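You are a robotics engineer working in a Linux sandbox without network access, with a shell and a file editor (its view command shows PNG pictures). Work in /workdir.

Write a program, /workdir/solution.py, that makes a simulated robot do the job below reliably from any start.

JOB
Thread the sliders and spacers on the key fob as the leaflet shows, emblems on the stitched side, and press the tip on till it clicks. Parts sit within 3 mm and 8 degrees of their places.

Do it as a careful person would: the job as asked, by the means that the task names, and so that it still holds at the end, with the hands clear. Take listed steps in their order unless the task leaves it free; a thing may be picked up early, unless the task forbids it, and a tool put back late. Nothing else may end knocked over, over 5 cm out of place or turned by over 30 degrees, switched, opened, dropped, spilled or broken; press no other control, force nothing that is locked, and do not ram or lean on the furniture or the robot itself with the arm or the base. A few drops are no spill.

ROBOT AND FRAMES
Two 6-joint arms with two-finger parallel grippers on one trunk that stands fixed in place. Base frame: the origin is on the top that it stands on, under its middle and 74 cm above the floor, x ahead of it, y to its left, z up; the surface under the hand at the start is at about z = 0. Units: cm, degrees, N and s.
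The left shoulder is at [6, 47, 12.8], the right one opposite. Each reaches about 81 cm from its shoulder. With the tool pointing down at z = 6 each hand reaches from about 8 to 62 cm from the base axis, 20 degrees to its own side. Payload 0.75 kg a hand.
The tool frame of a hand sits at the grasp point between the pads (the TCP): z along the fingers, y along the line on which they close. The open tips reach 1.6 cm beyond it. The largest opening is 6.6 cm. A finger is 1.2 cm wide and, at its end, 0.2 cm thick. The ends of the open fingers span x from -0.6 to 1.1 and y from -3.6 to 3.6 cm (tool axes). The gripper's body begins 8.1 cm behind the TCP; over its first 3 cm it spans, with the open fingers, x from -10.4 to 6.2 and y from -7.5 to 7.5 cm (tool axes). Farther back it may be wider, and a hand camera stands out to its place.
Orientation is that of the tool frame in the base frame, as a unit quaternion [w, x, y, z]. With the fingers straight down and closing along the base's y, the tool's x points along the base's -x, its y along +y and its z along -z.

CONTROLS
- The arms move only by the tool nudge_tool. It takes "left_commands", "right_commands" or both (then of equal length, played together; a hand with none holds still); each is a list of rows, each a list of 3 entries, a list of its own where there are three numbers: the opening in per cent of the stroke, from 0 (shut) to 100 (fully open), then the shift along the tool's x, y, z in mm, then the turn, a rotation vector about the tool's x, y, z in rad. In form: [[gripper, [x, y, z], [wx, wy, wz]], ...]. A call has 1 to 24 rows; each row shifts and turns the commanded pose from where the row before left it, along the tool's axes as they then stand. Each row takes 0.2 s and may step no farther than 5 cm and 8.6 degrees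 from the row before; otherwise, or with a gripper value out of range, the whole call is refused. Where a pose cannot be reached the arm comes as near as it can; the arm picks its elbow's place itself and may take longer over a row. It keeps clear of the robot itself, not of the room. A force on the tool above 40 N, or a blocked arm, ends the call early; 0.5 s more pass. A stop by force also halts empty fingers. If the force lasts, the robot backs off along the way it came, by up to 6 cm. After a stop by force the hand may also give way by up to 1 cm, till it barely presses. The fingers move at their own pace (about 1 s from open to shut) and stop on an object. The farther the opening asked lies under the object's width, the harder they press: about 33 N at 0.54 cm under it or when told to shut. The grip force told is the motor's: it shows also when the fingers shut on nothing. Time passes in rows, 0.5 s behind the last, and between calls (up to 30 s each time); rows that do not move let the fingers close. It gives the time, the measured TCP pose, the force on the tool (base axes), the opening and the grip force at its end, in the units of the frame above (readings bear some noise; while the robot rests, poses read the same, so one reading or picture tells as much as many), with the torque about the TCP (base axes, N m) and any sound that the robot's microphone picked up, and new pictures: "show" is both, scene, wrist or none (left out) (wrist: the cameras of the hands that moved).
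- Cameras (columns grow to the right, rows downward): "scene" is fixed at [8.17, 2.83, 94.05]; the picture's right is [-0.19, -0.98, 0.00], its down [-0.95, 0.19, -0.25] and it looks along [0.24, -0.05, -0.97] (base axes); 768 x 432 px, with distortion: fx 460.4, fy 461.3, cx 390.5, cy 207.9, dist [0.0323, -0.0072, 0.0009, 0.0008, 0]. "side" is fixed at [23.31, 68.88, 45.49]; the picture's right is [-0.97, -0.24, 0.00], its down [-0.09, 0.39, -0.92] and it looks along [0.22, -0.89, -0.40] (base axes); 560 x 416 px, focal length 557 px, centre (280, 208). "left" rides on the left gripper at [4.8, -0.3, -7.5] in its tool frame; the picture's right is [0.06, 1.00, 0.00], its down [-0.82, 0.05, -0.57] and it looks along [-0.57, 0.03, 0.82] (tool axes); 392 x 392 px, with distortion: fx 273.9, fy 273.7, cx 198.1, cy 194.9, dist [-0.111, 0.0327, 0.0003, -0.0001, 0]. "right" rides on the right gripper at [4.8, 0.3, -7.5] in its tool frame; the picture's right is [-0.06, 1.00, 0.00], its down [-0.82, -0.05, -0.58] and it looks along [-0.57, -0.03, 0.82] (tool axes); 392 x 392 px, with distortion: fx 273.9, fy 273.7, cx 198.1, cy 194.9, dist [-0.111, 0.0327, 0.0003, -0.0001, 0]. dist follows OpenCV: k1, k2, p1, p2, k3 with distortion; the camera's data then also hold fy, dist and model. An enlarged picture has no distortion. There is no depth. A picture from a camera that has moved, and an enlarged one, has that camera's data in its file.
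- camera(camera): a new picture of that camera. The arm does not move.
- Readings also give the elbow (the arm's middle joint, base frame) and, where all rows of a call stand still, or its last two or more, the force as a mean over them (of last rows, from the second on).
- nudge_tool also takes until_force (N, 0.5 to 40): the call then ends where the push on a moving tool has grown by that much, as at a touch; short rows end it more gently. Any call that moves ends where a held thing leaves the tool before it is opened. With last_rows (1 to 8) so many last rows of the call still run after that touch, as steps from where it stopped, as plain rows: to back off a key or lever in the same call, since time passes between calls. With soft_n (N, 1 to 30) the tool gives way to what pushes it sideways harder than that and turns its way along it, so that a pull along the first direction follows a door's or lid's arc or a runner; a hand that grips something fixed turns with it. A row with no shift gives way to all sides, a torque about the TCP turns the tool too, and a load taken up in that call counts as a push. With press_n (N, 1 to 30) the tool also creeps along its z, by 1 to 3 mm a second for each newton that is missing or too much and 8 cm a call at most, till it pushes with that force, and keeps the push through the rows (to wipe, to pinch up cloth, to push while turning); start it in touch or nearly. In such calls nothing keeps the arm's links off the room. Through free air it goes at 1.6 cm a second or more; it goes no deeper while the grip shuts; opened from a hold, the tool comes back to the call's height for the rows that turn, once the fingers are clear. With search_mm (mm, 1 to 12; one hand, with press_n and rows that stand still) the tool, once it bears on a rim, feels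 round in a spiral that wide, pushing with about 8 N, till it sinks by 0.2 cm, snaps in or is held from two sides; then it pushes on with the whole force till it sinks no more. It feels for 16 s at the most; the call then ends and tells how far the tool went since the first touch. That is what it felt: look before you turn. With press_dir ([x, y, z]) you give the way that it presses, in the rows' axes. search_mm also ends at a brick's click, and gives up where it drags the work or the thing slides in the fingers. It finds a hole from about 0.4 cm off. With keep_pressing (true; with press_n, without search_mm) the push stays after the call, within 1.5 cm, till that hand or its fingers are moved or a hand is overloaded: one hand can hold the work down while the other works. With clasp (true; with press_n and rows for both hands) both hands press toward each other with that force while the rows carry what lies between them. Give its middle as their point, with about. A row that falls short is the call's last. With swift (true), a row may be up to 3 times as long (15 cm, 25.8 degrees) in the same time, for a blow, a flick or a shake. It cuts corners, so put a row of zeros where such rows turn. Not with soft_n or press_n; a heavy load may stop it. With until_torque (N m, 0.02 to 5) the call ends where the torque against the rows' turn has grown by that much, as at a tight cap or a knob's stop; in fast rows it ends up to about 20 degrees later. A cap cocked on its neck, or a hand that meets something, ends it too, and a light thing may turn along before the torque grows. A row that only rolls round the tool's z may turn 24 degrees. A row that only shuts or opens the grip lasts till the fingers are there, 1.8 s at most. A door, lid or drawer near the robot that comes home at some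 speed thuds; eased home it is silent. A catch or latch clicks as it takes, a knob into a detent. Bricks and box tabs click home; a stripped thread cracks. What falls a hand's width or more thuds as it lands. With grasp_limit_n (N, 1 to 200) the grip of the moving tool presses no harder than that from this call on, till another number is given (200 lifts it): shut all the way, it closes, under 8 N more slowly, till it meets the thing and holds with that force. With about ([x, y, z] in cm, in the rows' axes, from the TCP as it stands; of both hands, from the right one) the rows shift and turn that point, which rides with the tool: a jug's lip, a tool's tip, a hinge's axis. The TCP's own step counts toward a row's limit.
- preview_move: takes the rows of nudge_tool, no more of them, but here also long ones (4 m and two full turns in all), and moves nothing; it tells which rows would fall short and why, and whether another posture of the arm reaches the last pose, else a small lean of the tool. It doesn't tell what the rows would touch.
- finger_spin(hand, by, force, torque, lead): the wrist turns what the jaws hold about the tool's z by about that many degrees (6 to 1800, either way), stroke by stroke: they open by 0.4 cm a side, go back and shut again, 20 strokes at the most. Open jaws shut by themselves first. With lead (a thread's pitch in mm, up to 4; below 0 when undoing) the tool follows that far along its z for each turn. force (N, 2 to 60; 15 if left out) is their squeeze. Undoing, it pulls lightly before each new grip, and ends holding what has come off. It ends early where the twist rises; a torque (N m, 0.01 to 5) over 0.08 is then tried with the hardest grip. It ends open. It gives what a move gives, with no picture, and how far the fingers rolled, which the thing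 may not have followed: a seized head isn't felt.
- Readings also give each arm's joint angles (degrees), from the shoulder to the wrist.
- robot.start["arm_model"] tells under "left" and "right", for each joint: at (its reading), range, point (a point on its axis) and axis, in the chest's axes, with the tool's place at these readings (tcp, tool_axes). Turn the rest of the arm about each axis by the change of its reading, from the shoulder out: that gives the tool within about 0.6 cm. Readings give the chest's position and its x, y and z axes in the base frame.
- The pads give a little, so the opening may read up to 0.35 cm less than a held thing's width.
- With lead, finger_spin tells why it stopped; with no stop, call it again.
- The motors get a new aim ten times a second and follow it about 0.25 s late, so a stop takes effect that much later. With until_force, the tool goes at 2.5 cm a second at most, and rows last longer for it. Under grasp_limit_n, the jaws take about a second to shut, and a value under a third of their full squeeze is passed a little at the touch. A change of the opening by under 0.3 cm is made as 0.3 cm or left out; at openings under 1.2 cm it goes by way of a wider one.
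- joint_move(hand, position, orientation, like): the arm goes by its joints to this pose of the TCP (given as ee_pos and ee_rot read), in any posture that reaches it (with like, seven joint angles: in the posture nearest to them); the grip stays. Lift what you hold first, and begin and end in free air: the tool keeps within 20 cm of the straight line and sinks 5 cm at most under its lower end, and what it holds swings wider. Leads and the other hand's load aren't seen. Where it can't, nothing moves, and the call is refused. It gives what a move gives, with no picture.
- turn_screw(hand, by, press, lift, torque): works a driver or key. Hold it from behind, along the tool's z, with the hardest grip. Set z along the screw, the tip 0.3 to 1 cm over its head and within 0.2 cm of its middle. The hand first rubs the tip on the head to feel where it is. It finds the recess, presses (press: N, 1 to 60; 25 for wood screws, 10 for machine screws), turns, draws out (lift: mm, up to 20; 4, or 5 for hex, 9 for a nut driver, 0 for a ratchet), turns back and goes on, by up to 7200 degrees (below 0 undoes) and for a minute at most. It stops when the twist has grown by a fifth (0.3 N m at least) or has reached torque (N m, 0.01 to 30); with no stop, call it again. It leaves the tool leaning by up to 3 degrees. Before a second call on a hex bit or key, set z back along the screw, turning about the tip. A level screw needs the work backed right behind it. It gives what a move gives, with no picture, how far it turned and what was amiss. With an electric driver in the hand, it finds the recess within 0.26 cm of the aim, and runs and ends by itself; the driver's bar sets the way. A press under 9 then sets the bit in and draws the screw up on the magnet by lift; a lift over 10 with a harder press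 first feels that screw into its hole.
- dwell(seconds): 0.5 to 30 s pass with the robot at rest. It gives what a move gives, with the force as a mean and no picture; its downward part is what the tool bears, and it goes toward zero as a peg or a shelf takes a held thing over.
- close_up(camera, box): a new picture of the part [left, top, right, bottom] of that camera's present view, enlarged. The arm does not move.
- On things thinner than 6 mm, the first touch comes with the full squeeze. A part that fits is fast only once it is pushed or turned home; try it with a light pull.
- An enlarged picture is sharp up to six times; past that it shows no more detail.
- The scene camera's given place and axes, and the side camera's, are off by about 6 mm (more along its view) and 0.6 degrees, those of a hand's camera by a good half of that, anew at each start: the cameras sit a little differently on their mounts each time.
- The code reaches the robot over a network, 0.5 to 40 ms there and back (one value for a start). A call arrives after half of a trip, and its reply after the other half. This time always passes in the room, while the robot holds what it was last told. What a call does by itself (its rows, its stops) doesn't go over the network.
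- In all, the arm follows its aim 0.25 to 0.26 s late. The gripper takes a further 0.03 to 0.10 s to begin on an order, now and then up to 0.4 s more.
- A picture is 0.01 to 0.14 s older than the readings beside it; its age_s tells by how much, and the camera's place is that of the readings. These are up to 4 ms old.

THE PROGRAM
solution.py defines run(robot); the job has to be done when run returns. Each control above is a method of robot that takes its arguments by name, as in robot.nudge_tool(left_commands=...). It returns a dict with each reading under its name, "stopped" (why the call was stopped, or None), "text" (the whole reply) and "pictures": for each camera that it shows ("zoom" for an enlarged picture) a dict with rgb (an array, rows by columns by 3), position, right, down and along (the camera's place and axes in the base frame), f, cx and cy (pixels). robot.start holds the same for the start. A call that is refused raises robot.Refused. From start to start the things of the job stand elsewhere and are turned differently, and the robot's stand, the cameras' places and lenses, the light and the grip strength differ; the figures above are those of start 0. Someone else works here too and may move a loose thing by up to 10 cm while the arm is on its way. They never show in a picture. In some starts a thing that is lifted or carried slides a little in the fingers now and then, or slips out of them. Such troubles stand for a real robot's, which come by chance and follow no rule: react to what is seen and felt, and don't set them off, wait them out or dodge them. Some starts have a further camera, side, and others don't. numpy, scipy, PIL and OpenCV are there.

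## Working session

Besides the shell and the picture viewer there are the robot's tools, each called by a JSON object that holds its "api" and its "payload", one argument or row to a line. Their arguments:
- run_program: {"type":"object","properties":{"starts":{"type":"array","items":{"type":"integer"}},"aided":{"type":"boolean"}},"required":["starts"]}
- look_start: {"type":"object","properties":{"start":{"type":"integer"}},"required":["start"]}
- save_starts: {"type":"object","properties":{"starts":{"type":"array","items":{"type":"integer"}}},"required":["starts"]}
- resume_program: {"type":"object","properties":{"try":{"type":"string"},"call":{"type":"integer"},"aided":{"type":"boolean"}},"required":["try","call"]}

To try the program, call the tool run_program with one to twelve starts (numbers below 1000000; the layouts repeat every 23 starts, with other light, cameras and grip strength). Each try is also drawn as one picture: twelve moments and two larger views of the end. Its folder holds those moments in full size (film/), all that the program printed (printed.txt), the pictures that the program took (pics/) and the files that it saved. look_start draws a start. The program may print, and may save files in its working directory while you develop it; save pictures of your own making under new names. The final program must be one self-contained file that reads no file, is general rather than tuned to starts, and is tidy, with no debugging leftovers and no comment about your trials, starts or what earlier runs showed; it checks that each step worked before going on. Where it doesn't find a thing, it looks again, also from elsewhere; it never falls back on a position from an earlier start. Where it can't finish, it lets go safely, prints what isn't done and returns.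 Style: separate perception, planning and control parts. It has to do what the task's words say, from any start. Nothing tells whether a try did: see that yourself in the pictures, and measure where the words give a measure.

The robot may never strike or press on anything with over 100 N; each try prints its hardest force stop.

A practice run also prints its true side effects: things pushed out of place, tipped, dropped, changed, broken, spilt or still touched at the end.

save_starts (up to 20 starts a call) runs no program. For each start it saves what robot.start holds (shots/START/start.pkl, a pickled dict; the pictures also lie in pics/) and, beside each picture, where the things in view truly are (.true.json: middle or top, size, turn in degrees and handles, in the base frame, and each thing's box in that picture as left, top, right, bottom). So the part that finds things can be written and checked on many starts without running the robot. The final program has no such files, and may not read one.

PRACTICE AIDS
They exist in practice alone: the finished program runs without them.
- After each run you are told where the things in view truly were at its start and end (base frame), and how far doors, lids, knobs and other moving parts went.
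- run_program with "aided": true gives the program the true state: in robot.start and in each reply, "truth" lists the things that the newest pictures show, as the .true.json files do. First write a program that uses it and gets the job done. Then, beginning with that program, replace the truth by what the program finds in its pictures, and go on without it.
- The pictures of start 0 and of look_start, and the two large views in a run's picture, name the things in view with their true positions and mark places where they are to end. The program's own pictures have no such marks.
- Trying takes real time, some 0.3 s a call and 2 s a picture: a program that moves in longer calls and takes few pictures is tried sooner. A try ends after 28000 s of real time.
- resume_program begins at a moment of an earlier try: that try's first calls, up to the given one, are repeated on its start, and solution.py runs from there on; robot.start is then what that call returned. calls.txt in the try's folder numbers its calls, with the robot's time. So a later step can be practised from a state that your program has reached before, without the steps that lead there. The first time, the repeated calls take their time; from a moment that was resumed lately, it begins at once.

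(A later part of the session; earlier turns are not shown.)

View /workdir/v/a.png

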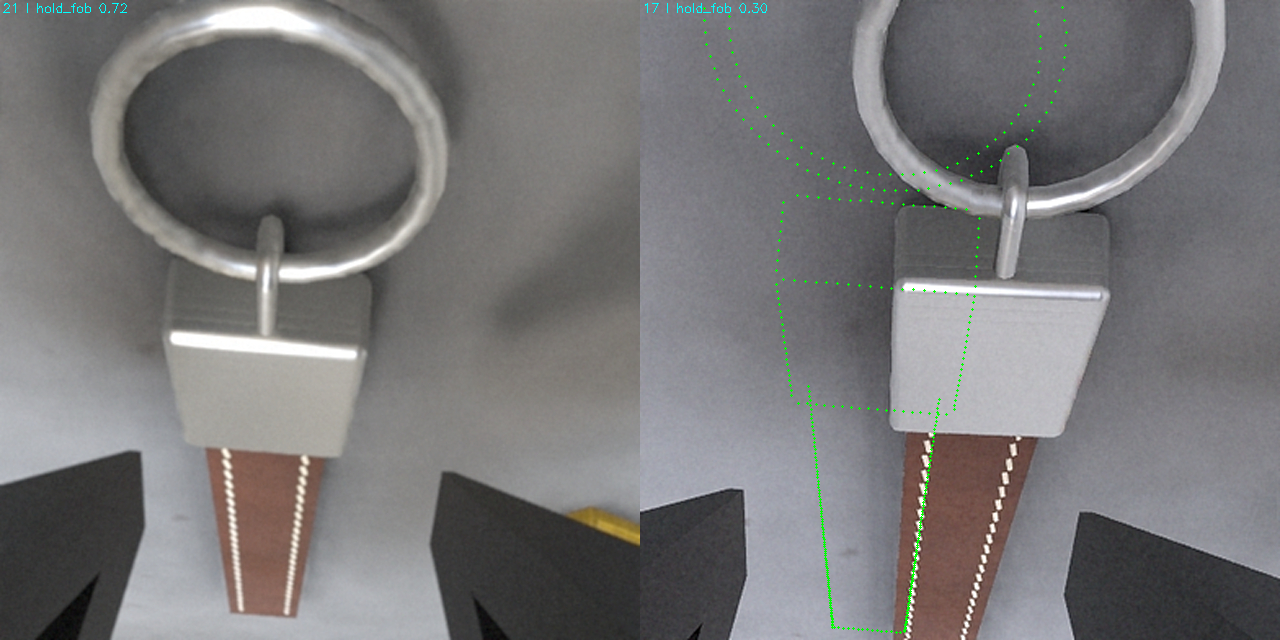

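```bash
cd /workdir && ls -la . src dev && wc -l src/* && cat build.sh && cat src/00_head.py src/10_edges.py
```

```text
.:
total 132
drwxr-xr-x  9 agent agent  4096 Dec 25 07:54 .
drwxr-xr-x 22 root  root   4096 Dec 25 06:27 ..
-rw-r--r--  1 agent agent  1557 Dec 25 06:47 boxfit.py
-rwxr-xr-x  1 agent agent   259 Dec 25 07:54 build.sh
drwxr-xr-x  2 agent agent  4096 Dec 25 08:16 dev
-rw-r--r--  1 agent agent  1285 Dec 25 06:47 kin.py
drwxr-xr-x  2 agent agent  4096 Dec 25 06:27 pics
drwxr-xr-x 28 agent agent  4096 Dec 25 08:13 runs
drwxr-xr-x 28 agent agent  4096 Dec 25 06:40 shots
-rw-r--r--  1 agent agent 78042 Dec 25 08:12 solution.py
drwxr-xr-x  2 agent agent  4096 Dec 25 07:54 src
drwxr-xr-x  3 agent agent  4096 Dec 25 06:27 start0
-rw-r--r--  1 agent agent   875 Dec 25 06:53 tools.py
drwxr-xr-x  2 agent agent  4096 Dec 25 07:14 v

dev:
total 136
drwxr-xr-x 2 agent agent 4096 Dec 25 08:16 .
drwxr-xr-x 9 agent agent 4096 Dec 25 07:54 ..
-rw-r--r-- 1 agent agent  680 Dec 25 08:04 arm1.py
-rw-r--r-- 1 agent agent  677 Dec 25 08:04 arm2.py
-rw-r--r-- 1 agent agent  641 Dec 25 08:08 arm3.py
-rw-r--r-- 1 agent agent  344 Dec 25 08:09 arm4.py
-rw-r--r-- 1 agent agent  865 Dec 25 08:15 arm5.py
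-rw-r--r-- 1 agent agent 1543 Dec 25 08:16 arm6.py
-rw-r--r-- 1 agent agent 2770 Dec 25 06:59 base.py
-rw-r--r-- 1 agent agent 3450 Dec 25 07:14 cal1.py
-rw-r--r-- 1 agent agent  560 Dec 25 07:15 cal2.py
-rw-r--r-- 1 agent agent 3588 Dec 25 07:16 cal3.py
-rw-r--r-- 1 agent agent 3275 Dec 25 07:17 cal4.py
-rw-r--r-- 1 agent agent 1783 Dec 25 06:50 e2.py
-rw-r--r-- 1 agent agent 1687 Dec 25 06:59 e3.py
-rw-r--r-- 1 agent agent  739 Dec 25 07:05 e4.py
-rw-r--r-- 1 agent agent 1286 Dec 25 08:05 e5.py
-rw-r--r-- 1 agent agent 1373 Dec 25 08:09 e6.py
-rw-r--r-- 1 agent agent 1369 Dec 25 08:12 e7.py
-rw-r--r-- 1 agent agent 6757 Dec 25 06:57 fit0.py
-rw-r--r-- 1 agent agent 1037 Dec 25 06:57 g1.py
-rw-r--r-- 1 agent agent 1350 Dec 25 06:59 g2.py
-rw-r--r-- 1 agent agent  695 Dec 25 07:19 leaf.py
-rw-r--r-- 1 agent agent 1174 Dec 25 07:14 lib.py
-rw-r--r-- 1 agent agent 2199 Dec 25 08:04 show.py
-rw-r--r-- 1 agent agent 1234 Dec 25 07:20 t1.py
-rw-r--r-- 1 agent agent 2951 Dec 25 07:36 t2.py
-rw-r--r-- 1 agent agent 3741 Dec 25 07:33 t2b.py
-rw-r--r-- 1 agent agent 1437 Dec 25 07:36 t3.py
-rw-r--r-- 1 agent agent 2139 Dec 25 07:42 t4.py
-rw-r--r-- 1 agent agent  671 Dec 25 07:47 t5.py
-rw-r--r-- 1 agent agent 6396 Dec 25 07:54 tail.py

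src:
total 120
drwxr-xr-x 2 agent agent  4096 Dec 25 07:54 .
drwxr-xr-x 9 agent agent  4096 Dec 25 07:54 ..
-rw-r--r-- 1 agent agent  4338 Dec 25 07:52 00_head.py
-rw-r--r-- 1 agent agent  2607 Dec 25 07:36 10_edges.py
-rw-r--r-- 1 agent agent  6460 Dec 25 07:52 11_things.py
-rw-r--r-- 1 agent agent  2148 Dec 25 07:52 12_hand.py
-rw-r--r-- 1 agent agent 10613 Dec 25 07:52 20_view.py
-rw-r--r-- 1 agent agent  2761 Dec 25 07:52 21_survey.py
-rw-r--r-- 1 agent agent 14237 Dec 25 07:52 22_parts.py
-rw-r--r-- 1 agent agent  2152 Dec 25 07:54 23_tracking.py
-rw-r--r-- 1 agent agent  5147 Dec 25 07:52 30_kinematics.py
-rw-r--r-- 1 agent agent 16916 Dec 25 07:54 40_planning.py
-rw-r--r-- 1 agent agent  8940 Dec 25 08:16 50_control.py
-rw-r--r-- 1 agent agent 11672 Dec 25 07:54 60_job.py
  139 src/00_head.py
   64 src/10_edges.py
  177 src/11_things.py
   46 src/12_hand.py
  230 src/20_view.py
   63 src/21_survey.py
  297 src/22_parts.py
   46 src/23_tracking.py
  110 src/30_kinematics.py
  345 src/40_planning.py
  206 src/50_control.py
  267 src/60_job.py
 1990 total
#!/bin/sh
cd /workdir
if [ "$1" = final ]; then cat src/[0-9]*.py > solution.py; else cat src/[0-9]*.py dev/tail.py > solution.py; fi
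python3 -c "import ast;ast.parse(open('/workdir/solution.py').read())" && python3 -m pyflakes solution.py 2>/dev/null | head
"""Threads the sliders and spacers on the key fob and presses the tip on.

The left hand holds the fob down by its head while the right hand threads one part after the
other. Parts that lie out of reach or the wrong way up are first laid out on the board. All
poses come from edge models fitted to the pictures, and the same fits calibrate the arms.

Parts of this file: geometry, things, perception, kinematics, planning, control, the job.
Units are cm and radians. A pose is a 4 x 4 matrix.
"""

import itertools
from dataclasses import dataclass, field, replace
from functools import cached_property

import cv2
import numpy as np
from numpy.lib.stride_tricks import sliding_window_view
from scipy.optimize import least_squares, linear_sum_assignment
from scipy.spatial import ConvexHull
from scipy.spatial.transform import Rotation

DEG = np.pi / 180
X, Y, Z = np.eye(3)
LEFT, RIGHT = "left", "right"


class Trouble(Exception):
    """A step did not work."""


class Stopped(Trouble):
    """A move ended early. The second argument is what the robot said."""


# ======================================================================== geometry

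def unit(v):
    return v / np.maximum(np.linalg.norm(v, axis=-1, keepdims=True), 1e-12)


def rotation(vector):
    return cv2.Rodrigues(np.asarray(vector, float))[0]


def rotation_vector(matrix):
    return Rotation.from_matrix(matrix).as_rotvec()


def frame(turn=None, place=(0, 0, 0)):
    pose = np.eye(4)
    if turn is not None:
        pose[:3, :3] = turn
    pose[:3, 3] = place
    return pose


def shift(x=0.0, y=0.0, z=0.0):
    return frame(place=(x, y, z))


def spin(axis, angle):
    return frame(rotation(axis * angle))


def inverse(pose):
    return frame(pose[:3, :3].T, -pose[:3, :3].T @ pose[:3, 3])


def transform(pose, points):
    return np.asarray(points) @ pose[:3, :3].T + pose[:3, 3]


def nudged(pose, twist):
    """The pose shifted by twist[:3] and turned about its origin by twist[3:], in the outer axes."""
    return frame(rotation(twist[3:]) @ pose[:3, :3], pose[:3, 3] + twist[:3])


def twist_between(start, end):
    return np.r_[end[:3, 3] - start[:3, 3], rotation_vector(end[:3, :3] @ start[:3, :3].T)]


def lever(pivot, point):
    """The matrix that takes a twist about a pivot to the same motion as a twist about a point."""
    matrix = np.eye(6)
    matrix[:3, 3:] = np.cross(np.eye(3), point - pivot).T
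    return matrix


def gap(one, other):
    """Distance and angle between two poses."""
    twist = twist_between(one, other)
    return np.linalg.norm(twist[:3]), np.linalg.norm(twist[3:])


def heading(direction):
    return np.arctan2(direction[1], direction[0])


def swing(start, end):
    """The smallest rotation that takes one direction to another."""
    axis = np.cross(start, end)
    return rotation(unit(axis) * np.arctan2(np.linalg.norm(axis), start @ end))


def box_corners(half, centre=(0, 0, 0)):
    return np.array(list(itertools.product((-1, 1), repeat=3))) * half + centre


@dataclass
class Solid:
    """A convex body, given by its corners and the planes of its faces."""
    corners: np.ndarray
    normals: np.ndarray
    offsets: np.ndarray

    @classmethod
    def around(cls, corners):
        planes = np.unique(ConvexHull(corners).equations.round(5), axis=0)
        return cls(np.asarray(corners, float), planes[:, :3], planes[:, 3])

    def at(self, pose):
        normals = self.normals @ pose[:3, :3].T
        return Solid(transform(pose, self.corners), normals, self.offsets - normals @ pose[:3, 3])

    def grown(self, margin):
        return Solid(self.corners, self.normals, self.offsets - margin)

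    def distance(self, points):
        """A lower bound of the distance of points from the body, negative inside it."""
        return (points @ self.normals.T + self.offsets).max(axis=-1)

    def hides(self, points, eye):
        """Whether the lines of sight from the eye to the points pass through the body."""
        start = self.normals @ eye + self.offsets
        approach = (eye - points) @ self.normals.T
        crossing = start / np.where(np.abs(approach) < 1e-9, 1e-9, approach)
        enter = np.where(approach > -1e-9, crossing, 0).max(axis=1)
        leave = np.where(approach > -1e-9, 1, crossing).min(axis=1)
        return np.maximum(enter, 0) < np.minimum(leave, 1)


# ======================================================================== things

@dataclass
class Edges:
    """Points along the edges of a model, with the two faces that meet at each."""
    points: np.ndarray
    tangents: np.ndarray
    faces: np.ndarray
    bevels: np.ndarray
    weights: np.ndarray
    step: float
    inside: list = ()

    @classmethod
    def along(cls, lines, step, inside=()):
        """Samples lines of the form (start, end, one face, other face, bevel, weight)."""
        rows = []
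        for start, end, one, other, bevel, weight in lines:
            length = np.linalg.norm(end - start)
            count = max(1, round(length / step))
            weight = weight * length / (count * step)
            for share in (np.arange(count) + 0.5) / count:
                point = start + share * (end - start)
                rows.append((point, (end - start) / length, (one, other), bevel, weight))
        return cls(*(np.array(column, float) for column in zip(*rows)), step, inside)


def section(x, width, height):
    return np.array([(x, y * width / 2, z * height / 2)
                     for y, z in ((-1, -1), (1, -1), (1, 1), (-1, 1))])


def drawn(corners, face, weight=1.0, bevel=0.0):
    """The lines of a figure that lies in a face."""
    corners = np.asarray(corners, float) - bevel * face
    return [(start, end, face, face, bevel, weight)
            for start, end in zip(corners, np.roll(corners, -1, axis=0))]


def lofted(sections, bevel=0.0, ends=(True, True)):
    """The lines of a body with these sections along x, as (x, width, height)."""
    inward = np.zeros(len(sections))
    inward[[0, -1]] = bevel * ends[0], -bevel * ends[1]
    rings = [section(x + move, width - 2 * bevel, height - 2 * bevel)
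             for (x, width, height), move in zip(sections, inward)]
    sides = [unit(np.cross(np.roll(ring, -1, axis=0) - ring, following - ring))
             for ring, following in zip(rings, rings[1:])]
    faces = [[-X] * 4, *sides, [X] * 4]
    lines = []
    for i, ring in enumerate(rings):
        last = i == len(rings) - 1
        for k in range(4):
            if (i > 0 or ends[0]) and (not last or ends[1]):
                lines.append((ring[k], ring[(k + 1) % 4], faces[i][k], faces[i + 1][k], bevel, 1.0))
            if not last:
                lines.append((ring[k], rings[i + 1][k], sides[i][k], sides[i][k - 1], bevel, 1.0))
    return lines


def star(points, outer, inner):
    angles = np.arange(2 * points) * np.pi / points
    return np.c_[np.cos(angles), np.sin(angles)] * np.tile((outer, inner), points)[:, None]
```

```bash
cd /workdir && cat src/11_things.py src/12_hand.py src/20_view.py
```

```text
def rectangle(length, width):
    return section(0, length, width)[:, 1:]


def moved(lines, pose):
    turn = pose[:3, :3]
    return [(transform(pose, start), transform(pose, end), turn @ one, turn @ other, bevel, weight)
            for start, end, one, other, bevel, weight in lines]


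def raised(figure, height):
    return np.c_[figure, np.full(len(figure), height)]


@dataclass(eq=False)
class Shape:
    """A model: its lines, the corners of its body, how closely its edges are sampled, and the
    solids within it that hide some of them."""
    lines: list
    corners: np.ndarray = None
    step: float = 0.06
    inside: list = ()

    @cached_property
    def fine(self):
        return Edges.along(self.lines, self.step, self.inside)

    @cached_property
    def coarse(self):
        return Edges.along(self.lines, 3.5 * self.step, self.inside)

    @cached_property
    def solid(self):
        return Solid.around(self.corners)


WIDTH, HEIGHT = 2.3, 1.1
STRAP_LENGTH, HEAD_LENGTH, HEAD_WIDTH, FOB_LENGTH = 11.5, 2.6, 2.2, 17.8
BOARD_SIZE = np.array([28.0, 60.0, 1.4])
BOARD_TOP = BOARD_SIZE[2]


def mouth(x):
    return drawn(section(x, 1.86, 0.55), np.sign(x) * X, 0.9, 0.05)


def tube(length):
    """Parts have their hole along x, their width along y and their emblem toward z."""
    body = lofted([(-length / 2, WIDTH, HEIGHT), (length / 2, WIDTH, HEIGHT)], 0.06)
    return Shape(body + mouth(-length / 2) + mouth(length / 2),
                 box_corners((length / 2, WIDTH / 2, HEIGHT / 2)))


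def tip_shape():
    """The tip has its mouth toward x."""
    cap = [(-1.045, 1.5, 0.86), (-0.545, WIDTH, HEIGHT), (0.03, WIDTH, HEIGHT)]
    sleeve = [(0.03, WIDTH, HEIGHT), (1.045, WIDTH, HEIGHT)]
    return Shape(lofted(cap) + lofted(sleeve, 0.07, (False, True)) + mouth(1.045),
                 np.vstack([section(*cut) for cut in (*cap[:2], sleeve[1])]))


def leaflet_shape():
    """The leaflet stands on its origin and leans back toward x."""
    page = [(0, -21, 0), (0, 21, 0), (13.5, 21, 26.5), (13.5, -21, 26.5)]
    lines = drawn(page, unit(np.array([-26.5, 0, 13.5])))
    return Shape(lines[:2] + lines[3:], np.array(page + [(19.3, -21, 0), (19.3, 21, 0)]), 0.4)


SLIDER, SPACER, TIP = tube(1.4), tube(0.8), tip_shape()

# The fob has its origin at the end of the strap, x toward the head and the stitches toward z.
STRAP_LINES = lofted([(0, 1.5, 0.26), (0.41, 1.8, 0.5), (STRAP_LENGTH, 1.8, 0.5)], 0, (True, False))
HEAD_SECTIONS = [(x, HEAD_WIDTH, HEIGHT) for x in (STRAP_LENGTH, STRAP_LENGTH + HEAD_LENGTH)]
RING_LINES = [line for radius in (1.4, 1.62)
              for line in drawn(raised(star(12, radius, radius) + (16.15, 0), -0.3), Z, 0.3)]
HEAD = Shape(lofted(HEAD_SECTIONS, 0.06), np.vstack([section(*cut) for cut in HEAD_SECTIONS]))
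FOB = Shape(STRAP_LINES + HEAD.lines + RING_LINES,
            np.vstack([section(0, WIDTH, HEIGHT), HEAD.corners, section(FOB_LENGTH, 3.3, HEIGHT)]))
BOARD = Shape(lofted([(side * BOARD_SIZE[0] / 2, *BOARD_SIZE[1:]) for side in (-1, 1)]),
              box_corners(BOARD_SIZE / 2), 0.4)
LEAFLET = leaflet_shape()


@dataclass(eq=False)
class Kind:
    """A kind of part. Its hue is in degrees, and None for white and silver."""
    name: str
    shape: Shape
    hue: float = None
    figure: np.ndarray = None

    @cached_property
    def emblem(self):
        return Shape(drawn(raised(self.figure, HEIGHT / 2 + 0.05), Z), step=0.04)

    @cached_property
    def model(self):
        if self.figure is None:
            return self.shape
        return Shape(self.shape.lines + self.emblem.lines, self.shape.corners)

    @property
    def length(self):
        return np.ptp(self.shape.corners[:, 0])

    def alike(self, pose, wanted):
        """Of the poses in which the body looks as it does in this one, the nearest to another."""
        axes = (0 * X, X) if self.shape is TIP else (0 * X, X, Y, Z)
        return min((pose @ spin(axis, np.pi) for axis in axes), key=lambda p: gap(p, wanted)[1])


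BLUE = Kind("blue slider", SLIDER, 220, star(6, 0.59, 0.31))
WHITE = Kind("white slider", SLIDER, None, rectangle(0.42, 1.6))
RED = Kind("red slider", SLIDER, 355, star(4, 0.625, 0.21))
YELLOW = Kind("yellow slider", SLIDER, 48, star(10, 0.41, 0.41))
GREEN = Kind("green slider", SLIDER, 145, star(2, 0.46, 0.825))
BRASS = Kind("brass spacer", SPACER, 44)
SILVER = Kind("silver tip", TIP)
LEAFLET_ORDER = [BLUE, BRASS, WHITE, BRASS, RED, BRASS, YELLOW, BRASS, GREEN, SILVER]


@dataclass(eq=False)
class Part:
    """A part, the evidence that its emblem is toward z, and by how many cm its place is in doubt."""
    kind: Kind
    pose: np.ndarray
    evidence: float = 0.0
    doubt: float = 0.1

    @property
    def place(self):
        return self.pose[:3, 3]

    @property
    def solid(self):
        return self.kind.shape.solid.at(self.pose)

    def weigh(self, evidence):
        self.evidence += evidence
        if self.evidence < 0:
            self.pose, self.evidence = self.pose @ spin(X, np.pi), -self.evidence


@dataclass
class Bench:
    """What is known of the things on the table."""
    board: np.ndarray = None
    leaflet: np.ndarray = None
    fob: np.ndarray = None
    loose: list = field(default_factory=list)
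    threaded: list = field(default_factory=list)

    @property
    def board_solid(self):
        return BOARD.solid.at(self.board)

    def beyond_board(self, points):
        """How far points lie outside of the board, seen from above; negative over it."""
        local = transform(inverse(self.board), points)
        return (np.abs(local[..., :2]) - BOARD_SIZE[:2] / 2).max(axis=-1)

    def nearest_rim(self, point):
        """A pose on the board's nearest top edge, with x pointing off the board and z up."""
        local = transform(inverse(self.board), point)
        axis = np.argmax(np.abs(local[:2]) - BOARD_SIZE[:2] / 2)
        outward = np.eye(3)[axis] * np.sign(local[axis])
        local[axis], local[2] = outward[axis] * BOARD_SIZE[axis] / 2, BOARD_TOP / 2
        return self.board @ frame(rotation(Z * heading(outward)), local)

    def fob_shape(self):
        """The fob with the parts on it, which have their poses in the fob's frame."""
        lines = STRAP_LINES + HEAD.lines + RING_LINES
        for part in self.threaded:
            lines = lines + moved(part.kind.model.lines, part.pose)
        return Shape(lines, FOB.corners, inside=[part.solid.grown(-0.1) for part in self.threaded])


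# The hand, in the tool frame. PAD is the middle of the line on which the finger ends bear, and
# SIGHT is the direction in which the hand's camera sees it.
STROKE = 6.6
PAD = np.array([0.285, 0.0, 1.6])
SIGHT = unit(PAD - (4.8, 0, -7.5))
DOWN = np.diag([-1.0, 1.0, -1.0])
BODY_BOXES = [((3.2, 7.5, 1.6), (0, 0, -9.3)), ((1.5, 2.0, 1.5), (4.8, 0, -8.6)),
              ((4.1, 2.3, 2.2), (-7, 0, -11.3)), ((3.5, 3.5, 6.0), (0, 0, -16.5))]
BODY_SOLIDS = [Solid.around(box_corners(*box)) for box in BODY_BOXES]
BODY_POINTS = np.vstack([np.array(list(itertools.product((-1, 0, 1), repeat=3))) * half + centre
                         for half, centre in BODY_BOXES])


def finger_points(side, backs):
    """Points on a shut finger, at these distances behind its end."""
    return np.array([(x, side * y, PAD[2] - back) for back in backs
                     for x in np.linspace(-0.22 - 0.33 * back, 0.79 + 0.3 * back, 3)
                     for y in (0.094 * back, 0.16 + 0.45 * back)])


FINGER_BACKS = (0, 0.3, 0.6, 0.9, 1.2, 1.6, 2.0, 2.6, 3.4, 4.5, 6.0)
FINGER_POINTS = np.vstack([finger_points(side, FINGER_BACKS) for side in (-1, 1)])
FINGER_TRAVEL = np.repeat([-Y / 2, Y / 2], len(FINGER_POINTS) // 2, axis=0)
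FINGER_SOLIDS = {side: Solid.around(finger_points(side, (0, 6))) for side in (-1, 1)}


def finger_solids(pose, opening):
    return [solid.at(pose @ shift(y=side * opening / 2)) for side, solid in FINGER_SOLIDS.items()]


def hand_solids(pose, opening):
    return finger_solids(pose, opening) + [solid.at(pose) for solid in BODY_SOLIDS]


def finger_shape(opening):
    """The edges of the fingers that stand out against the table in the hand's own camera."""
    face, lines = unit(X - Z), []
    for side in (-1, 1):
        near, far, outer, far_back, outer_back = np.array([
            (0.79, -0.01, 1.6), (-0.22, -0.01, 1.6), (0.79, 0.14, 1.6),
            (-1.37, 0.32, -1.9), (1.11, 1.275, -0.4)]) * (1, side, 1) + side * opening / 2 * Y
        lines += [(start, end, face, face, 0.0, 1.0) for start, end in
                  ((near, far), (near, outer), (far, far_back), (outer, outer_back))]
    return Shape(lines)


# ======================================================================== perception

class View:
    """A picture without distortion, and the camera that took it."""

    def __init__(self, rgb, pose, focal, centre):
        self.rgb, self.pose, self.focal, self.centre = rgb, pose, focal, np.asarray(centre, float)

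    @classmethod
    def of(cls, picture):
        axes = np.array([picture["right"], picture["down"], picture["along"]]).T
        pose = frame(Rotation.from_matrix(axes).as_matrix(), picture["position"])
        return cls(picture["rgb"], pose, picture["f"], (picture["cx"] - 0.5, picture["cy"] - 0.5))

    @property
    def eye(self):
        return self.pose[:3, 3]

    @property
    def size(self):
        return np.array(self.rgb.shape[1::-1])

    @cached_property
    def tone(self):
        return cv2.GaussianBlur(np.sqrt(self.rgb.astype(np.float32) / 255), (0, 0), 0.7)

    @cached_property
    def grain(self):
        """The usual change of tone over two pixels where there is no edge."""
        change = np.linalg.norm(self.tone[::4, 2::4] - self.tone[::4, :-2:4], axis=2)
        return max(float(np.median(change[change > 0])), 0.003)

    def depth(self, points):
        return (points - self.eye) @ self.pose[:3, 2]

    def scale(self, point):
        """Pixels to the cm at this point."""
        return self.focal / self.depth(point)

    def project(self, points):
        local = (points - self.eye) @ self.pose[:3, :3]
        return local[..., :2] / np.maximum(local[..., 2:], 1e-3) * self.focal + self.centre

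    def rays(self, pixels):
        flat = (np.asarray(pixels, float) - self.centre) / self.focal
        return flat @ self.pose[:3, :2].T + self.pose[:3, 2]

    def at_height(self, pixels, height):
        rays = self.rays(pixels)
        return self.eye + rays * (height - self.eye[2]) / rays[..., 2:]

    def shows(self, pixels, margin=0):
        return np.all((pixels >= margin) & (pixels <= self.size - 1 - margin), axis=-1)

    def around(self, point, radius, scale):
        """The surroundings of a point as a view of their own, with so many pixels to the cm."""
        zoom = scale / self.scale(point)
        half = int(radius * scale)
        corner = self.project(point) - half / zoom
        source = max(int(2 * half / zoom), 1)
        patch = cv2.warpAffine(self.rgb, np.c_[np.eye(2), -corner], (source, source),
                               borderMode=cv2.BORDER_REPLICATE)
        zoom = 2 * half / source
        rgb = cv2.resize(patch, (2 * half, 2 * half), interpolation=cv2.INTER_AREA)
        return View(rgb, self.pose, self.focal * zoom, (self.centre - corner + 0.5) * zoom - 0.5)

    def sample(self, image, pixels):
        pixels = np.asarray(pixels, np.float32)
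        return cv2.remap(image, pixels, None, cv2.INTER_LINEAR, borderMode=cv2.BORDER_REPLICATE)


@dataclass
class Outline:
    """The points of a model's edges that a view shows."""
    pixels: np.ndarray
    normals: np.ndarray
    weights: np.ndarray
    lengths: np.ndarray
    slopes: np.ndarray


def outline(view, edges, pose, covers=(), margin=2):
    """Projects the edges. The slopes tell how a twist of the pose moves each across itself."""
    turn = pose[:3, :3]
    points = transform(pose, edges.points)
    faces = edges.faces @ turn.T
    sight = unit(points - view.eye)
    facing = -np.einsum("nkc,nc->nk", faces, sight)
    rim = facing.min(axis=1) < 0
    across = np.cross(edges.tangents @ turn.T, sight)
    spread = np.linalg.norm(across, axis=1)
    outward = unit(faces.sum(axis=1))
    across = unit(across) * np.where((across * outward).sum(axis=1) < 0, -1, 1)[:, None]
    points = points + edges.bevels[:, None] * np.where(rim[:, None], across, outward)
    pixels = view.project(points)
    shown = (facing.max(axis=1) > 0.12) & view.shows(pixels, margin)
    for cover in (*covers, *(solid.at(pose) for solid in edges.inside)):
        shown[shown] = ~cover.hides(points[shown], view.eye)
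    points, across = points[shown], across[shown]
    normals = across @ view.pose[:3, :2]
    gain = view.scale(points) / np.linalg.norm(normals, axis=1)
    blur = np.where(rim, 0, edges.bevels * view.scale(pose[:3, 3]))
    breadth = np.where(rim, 1, np.clip(facing.min(axis=1) / 0.5, 0.4, 1))
    breadth *= np.where(np.ptp(facing, axis=1) < 1e-6, breadth, 1)
    weights = edges.weights * spread * breadth / (1 + (blur / 2.2) ** 2)
    slopes = np.c_[across, np.cross(points - pose[:3, 3], across)] * gain[:, None]
    return Outline(pixels[shown], unit(normals), weights[shown], weights[shown] * edges.step, slopes)


def edge_profiles(view, line, steps):
    """How fast the tone changes across the outline, at these distances from it."""
    wider = np.r_[steps[0] - 1, steps[0] - 0.5, steps, steps[-1] + 0.5, steps[-1] + 1]
    spots = line.pixels[:, None] + wider[None, :, None] * line.normals[:, None]
    sideways = 1.5 * line.normals[:, None, ::-1] * (1, -1)
    tones = sum(view.sample(view.tone, spots + k * sideways) for k in (-1, 0, 1)) / 3
    return np.linalg.norm(tones[:, 4:] - tones[:, :-4], axis=2)


def find_edges(view, line, reach):
    """For each point of an outline, how far off the best edge lies and how sure it is."""
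    steps = np.arange(-np.ceil(reach) - 0.5, np.ceil(reach) + 0.6, 0.5)
    change = edge_profiles(view, line, steps)
    inner = change[:, 1:-1]
    peaks = (inner >= change[:, :-2]) & (inner >= change[:, 2:])
    merit = peaks * inner / (inner + 0.08) * np.exp(-(steps[1:-1] / reach) ** 2)
    best = merit.argmax(axis=1) + 1
    before, peak, after = (change[np.arange(len(best)), best + k] for k in (-1, 0, 1))
    offsets = steps[best] + 0.25 * (before - after) / np.minimum(before - 2 * peak + after, -1e-6)
    sureness = peak ** 2 / (peak ** 2 + (2 * view.grain + 0.008) ** 2) * (merit.max(axis=1) > 0)
    return offsets, sureness


@dataclass
class Fit:
    """A fitted pose, the length of the model's edges in view, the share of them that is matched,
    and the inverse covariance that they give to a twist of the pose."""
    pose: np.ndarray
    length: float = 0.0
    share: float = 0.0
    information: np.ndarray = None

    @property
    def support(self):
        return self.length * (self.share - 0.4)


def fit(view, edges, pose, doubt, reach, covers=(), prior=None):
    """Draws a model onto the edges of the picture that lie within so many cm of it.

    The doubt holds the standard deviations of the prior pose, as a twist.
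    """
    prior = pose if prior is None else prior
    stiffness = np.diag(np.asarray(doubt, float) ** -2)
    widest = max(reach * view.scale(pose[:3, 3]), 2.0)
    for reach in np.r_[np.geomspace(widest, 1.5, 6), 1.5]:
        line = outline(view, edges, pose, covers)
        if len(line.pixels) < 8:
            return Fit(pose)
        offsets, sureness = find_edges(view, line, reach)
        pull = stiffness @ twist_between(pose, prior)
        twist = np.zeros(6)
        for width in (1.0, 0.5, 0.3):
            errors = (offsets - line.slopes @ twist) / (width * reach)
            weighted = line.slopes.T * line.weights * sureness / (1 + errors ** 2) / (0.5 * reach) ** 2
            twist = np.linalg.solve(weighted @ line.slopes + stiffness, weighted @ offsets + pull)
        pose = nudged(pose, twist)
    return judge(view, edges, pose, covers)


def best_fit(view, edges, poses, doubt, reach, covers=()):
    """The best of the fits that begin at these poses."""
    fits = [fit(view, edges, pose, doubt, reach, covers) for pose in poses]
    return max(fits, key=lambda found: found.support)


def jogged(pose, *ways):
    """The pose shifted by all combinations of minus one, zero or one times these vectors."""
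    return [pose @ shift(*np.dot(signs, ways))
            for signs in itertools.product((0, -1, 1), repeat=len(ways))]


def judge(view, edges, pose, covers=()):
    """How well a model at this pose agrees with the picture."""
    line = outline(view, edges, pose, covers)
    if len(line.pixels) < 8:
        return Fit(pose)
    slack = 1.3 + 0.02 * view.scale(pose[:3, 3])
    offsets, sureness = find_edges(view, line, 1.5 * slack)
    matched = sureness * np.exp(-(offsets / slack) ** 4)
    information = (line.slopes.T * line.lengths * matched) @ line.slopes / (0.7 * slack) ** 2
    return Fit(pose, line.lengths.sum(), np.average(matched, weights=line.lengths), information)


def sharp_edges(view):
    """Thin lines, from 0 to 1, where the tone changes abruptly, and the angle across them."""
    slopes = np.array([cv2.Sobel(view.tone, -1, *order) / 4 for order in ((1, 0), (0, 1))])
    xx, yy, xy = ((slopes[i] * slopes[j]).sum(axis=2) for i, j in ((0, 0), (1, 1), (0, 1)))
    strength = np.sqrt(xx + yy)
    angle = np.arctan2(2 * xy, xx - yy) / 2
    across = np.dstack([np.cos(angle), np.sin(angle)])
    grid = np.dstack(np.meshgrid(*map(np.arange, view.size)))
    beside = [view.sample(strength, grid + k * across) for k in (-3, -1, 1, 3)]
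    rise = np.maximum(strength - np.minimum(beside[0], beside[3]), 0)
    return (strength >= np.maximum(beside[1], beside[2])) * rise ** 2 / (rise ** 2 + 0.04 ** 2), angle


class Matcher:
    """Slides outlines over the surroundings of a point to find where they lie on edges."""
    DIRECTIONS = 12

    def __init__(self, view, point, size, reach, scale=18):
        self.view = view.around(point, size + reach + 4 / scale, scale)
        self.reach = int(reach * scale)
        edges, angles = sharp_edges(self.view)
        maps = [2.7 * cv2.GaussianBlur(edges * np.cos(angles - np.float32(angle)) ** 12, (0, 0), 1.1)
                for angle in np.arange(self.DIRECTIONS) * np.pi / self.DIRECTIONS]
        self.windows = sliding_window_view(np.array(maps), (2 * self.reach + 1,) * 2, axis=(1, 2))

    def slide(self, edges, pose, covers=()):
        """The support of the best place for the model at its height, and its pose there."""
        line = outline(self.view, edges, pose, covers, margin=self.reach + 1)
        directions = np.arctan2(line.normals[:, 1], line.normals[:, 0]) / np.pi * self.DIRECTIONS
        columns, rows = np.round(line.pixels).astype(int).T - self.reach
        windows = self.windows[np.round(directions).astype(int) % self.DIRECTIONS, rows, columns]
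        support = np.tensordot(np.float32(line.lengths), windows, 1) - 0.15 * line.lengths.sum()
        best = np.unravel_index(support.argmax(), support.shape)
        pixel = self.view.project(pose[:3, 3]) + np.array(best[::-1]) - self.reach
        return support[best], frame(pose[:3, :3], self.view.at_height(pixel, pose[2, 3]))
```

```bash
cd /workdir && cat src/21_survey.py
```

```text
FLAT_DOUBT = [1, 1, 0.03, 0.01, 0.01, 0.3]


def work_area(board):
    return transform(board, raised(rectangle(44, 70) + (2, 0), 0))


def upright(place, yaw):
    return frame(rotation(Z * yaw), place)


def find_large(view, shape, guess, size, reach):
    """Finds a large upright thing that stands within so many cm of a guess."""
    pose = guess
    for scale, reach, turns in ((1, reach, np.arange(-30, 31, 3)), (3, 4, np.arange(-3, 4))):
        matcher = Matcher(view, pose[:3, 3], size, reach, scale)
        tries = [matcher.slide(shape.coarse, pose @ spin(Z, turn * DEG)) for turn in turns]
        pose = max(tries, key=lambda found: found[0])[1]
    return best_fit(view, shape.fine, jogged(pose, 0.6 * X, 0.6 * Y), [2, 2, 1.5, 0.01, 0.01, 0.1], 0.8)


def refit_board(view, board):
    return best_fit(view, BOARD.fine, jogged(board, 0.3 * X, 0.3 * Y, 1.0 * Z),
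                    [1, 1, 1, 0.007, 0.007, 0.05], 0.25)


def levelled(view, board):
    """The view and the board moved together so that the board lies flat on the table."""
    flat = upright((*board[:2, 3], BOARD_TOP / 2), heading(board[:3, 0]))
    return View(view.rgb, flat @ inverse(board) @ view.pose, view.focal, view.centre), flat


def tile_boxes(view, area, zoom):
    """Boxes of the view that together cover an area, each to be enlarged by the zoom."""
    mask = np.zeros(view.rgb.shape[:2], np.uint8)
    cv2.fillConvexPoly(mask, np.int32(view.project(area)), 1)
    size = np.int32(view.size / zoom)
    boxes = []
    while mask.any():
        top = min(np.flatnonzero(mask.any(axis=1))[0] - 2, view.size[1] - size[1]).clip(0)
        used = np.flatnonzero(mask[top:top + size[1]].any(axis=0))
        for left in range(used[0] - 2, used[-1] + 1, size[0] - 4):
            left = np.clip(left, 0, view.size[0] - size[0])
            boxes.append([int(side) for side in (left, top, left + size[0], top + size[1])])
        mask[:top + size[1] - 2 * (top + size[1] < view.size[1])] = 0
    return boxes


def stitched(overview, tiles):
    """One sharp view from the enlarged parts of an overview."""
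    zoom = tiles[0].focal / overview.focal
    corners = np.vstack([overview.project(tile.eye + tile.rays([(0, 0), tile.size]))
                         for tile in tiles])
    low, high = corners.min(axis=0), corners.max(axis=0)
    rgb = np.zeros((*np.int32((high - low) * zoom)[::-1], 3), np.uint8)
    whole = View(rgb, overview.pose, tiles[0].focal, (overview.centre - low) * zoom)
    for piece in (overview, *tiles):
        ratio = whole.focal / piece.focal
        warp = np.c_[np.eye(2) * ratio, whole.centre - ratio * piece.centre]
        cv2.warpAffine(piece.rgb, warp, rgb.shape[1::-1], rgb, cv2.INTER_CUBIC, cv2.BORDER_TRANSPARENT)
    return whole
```

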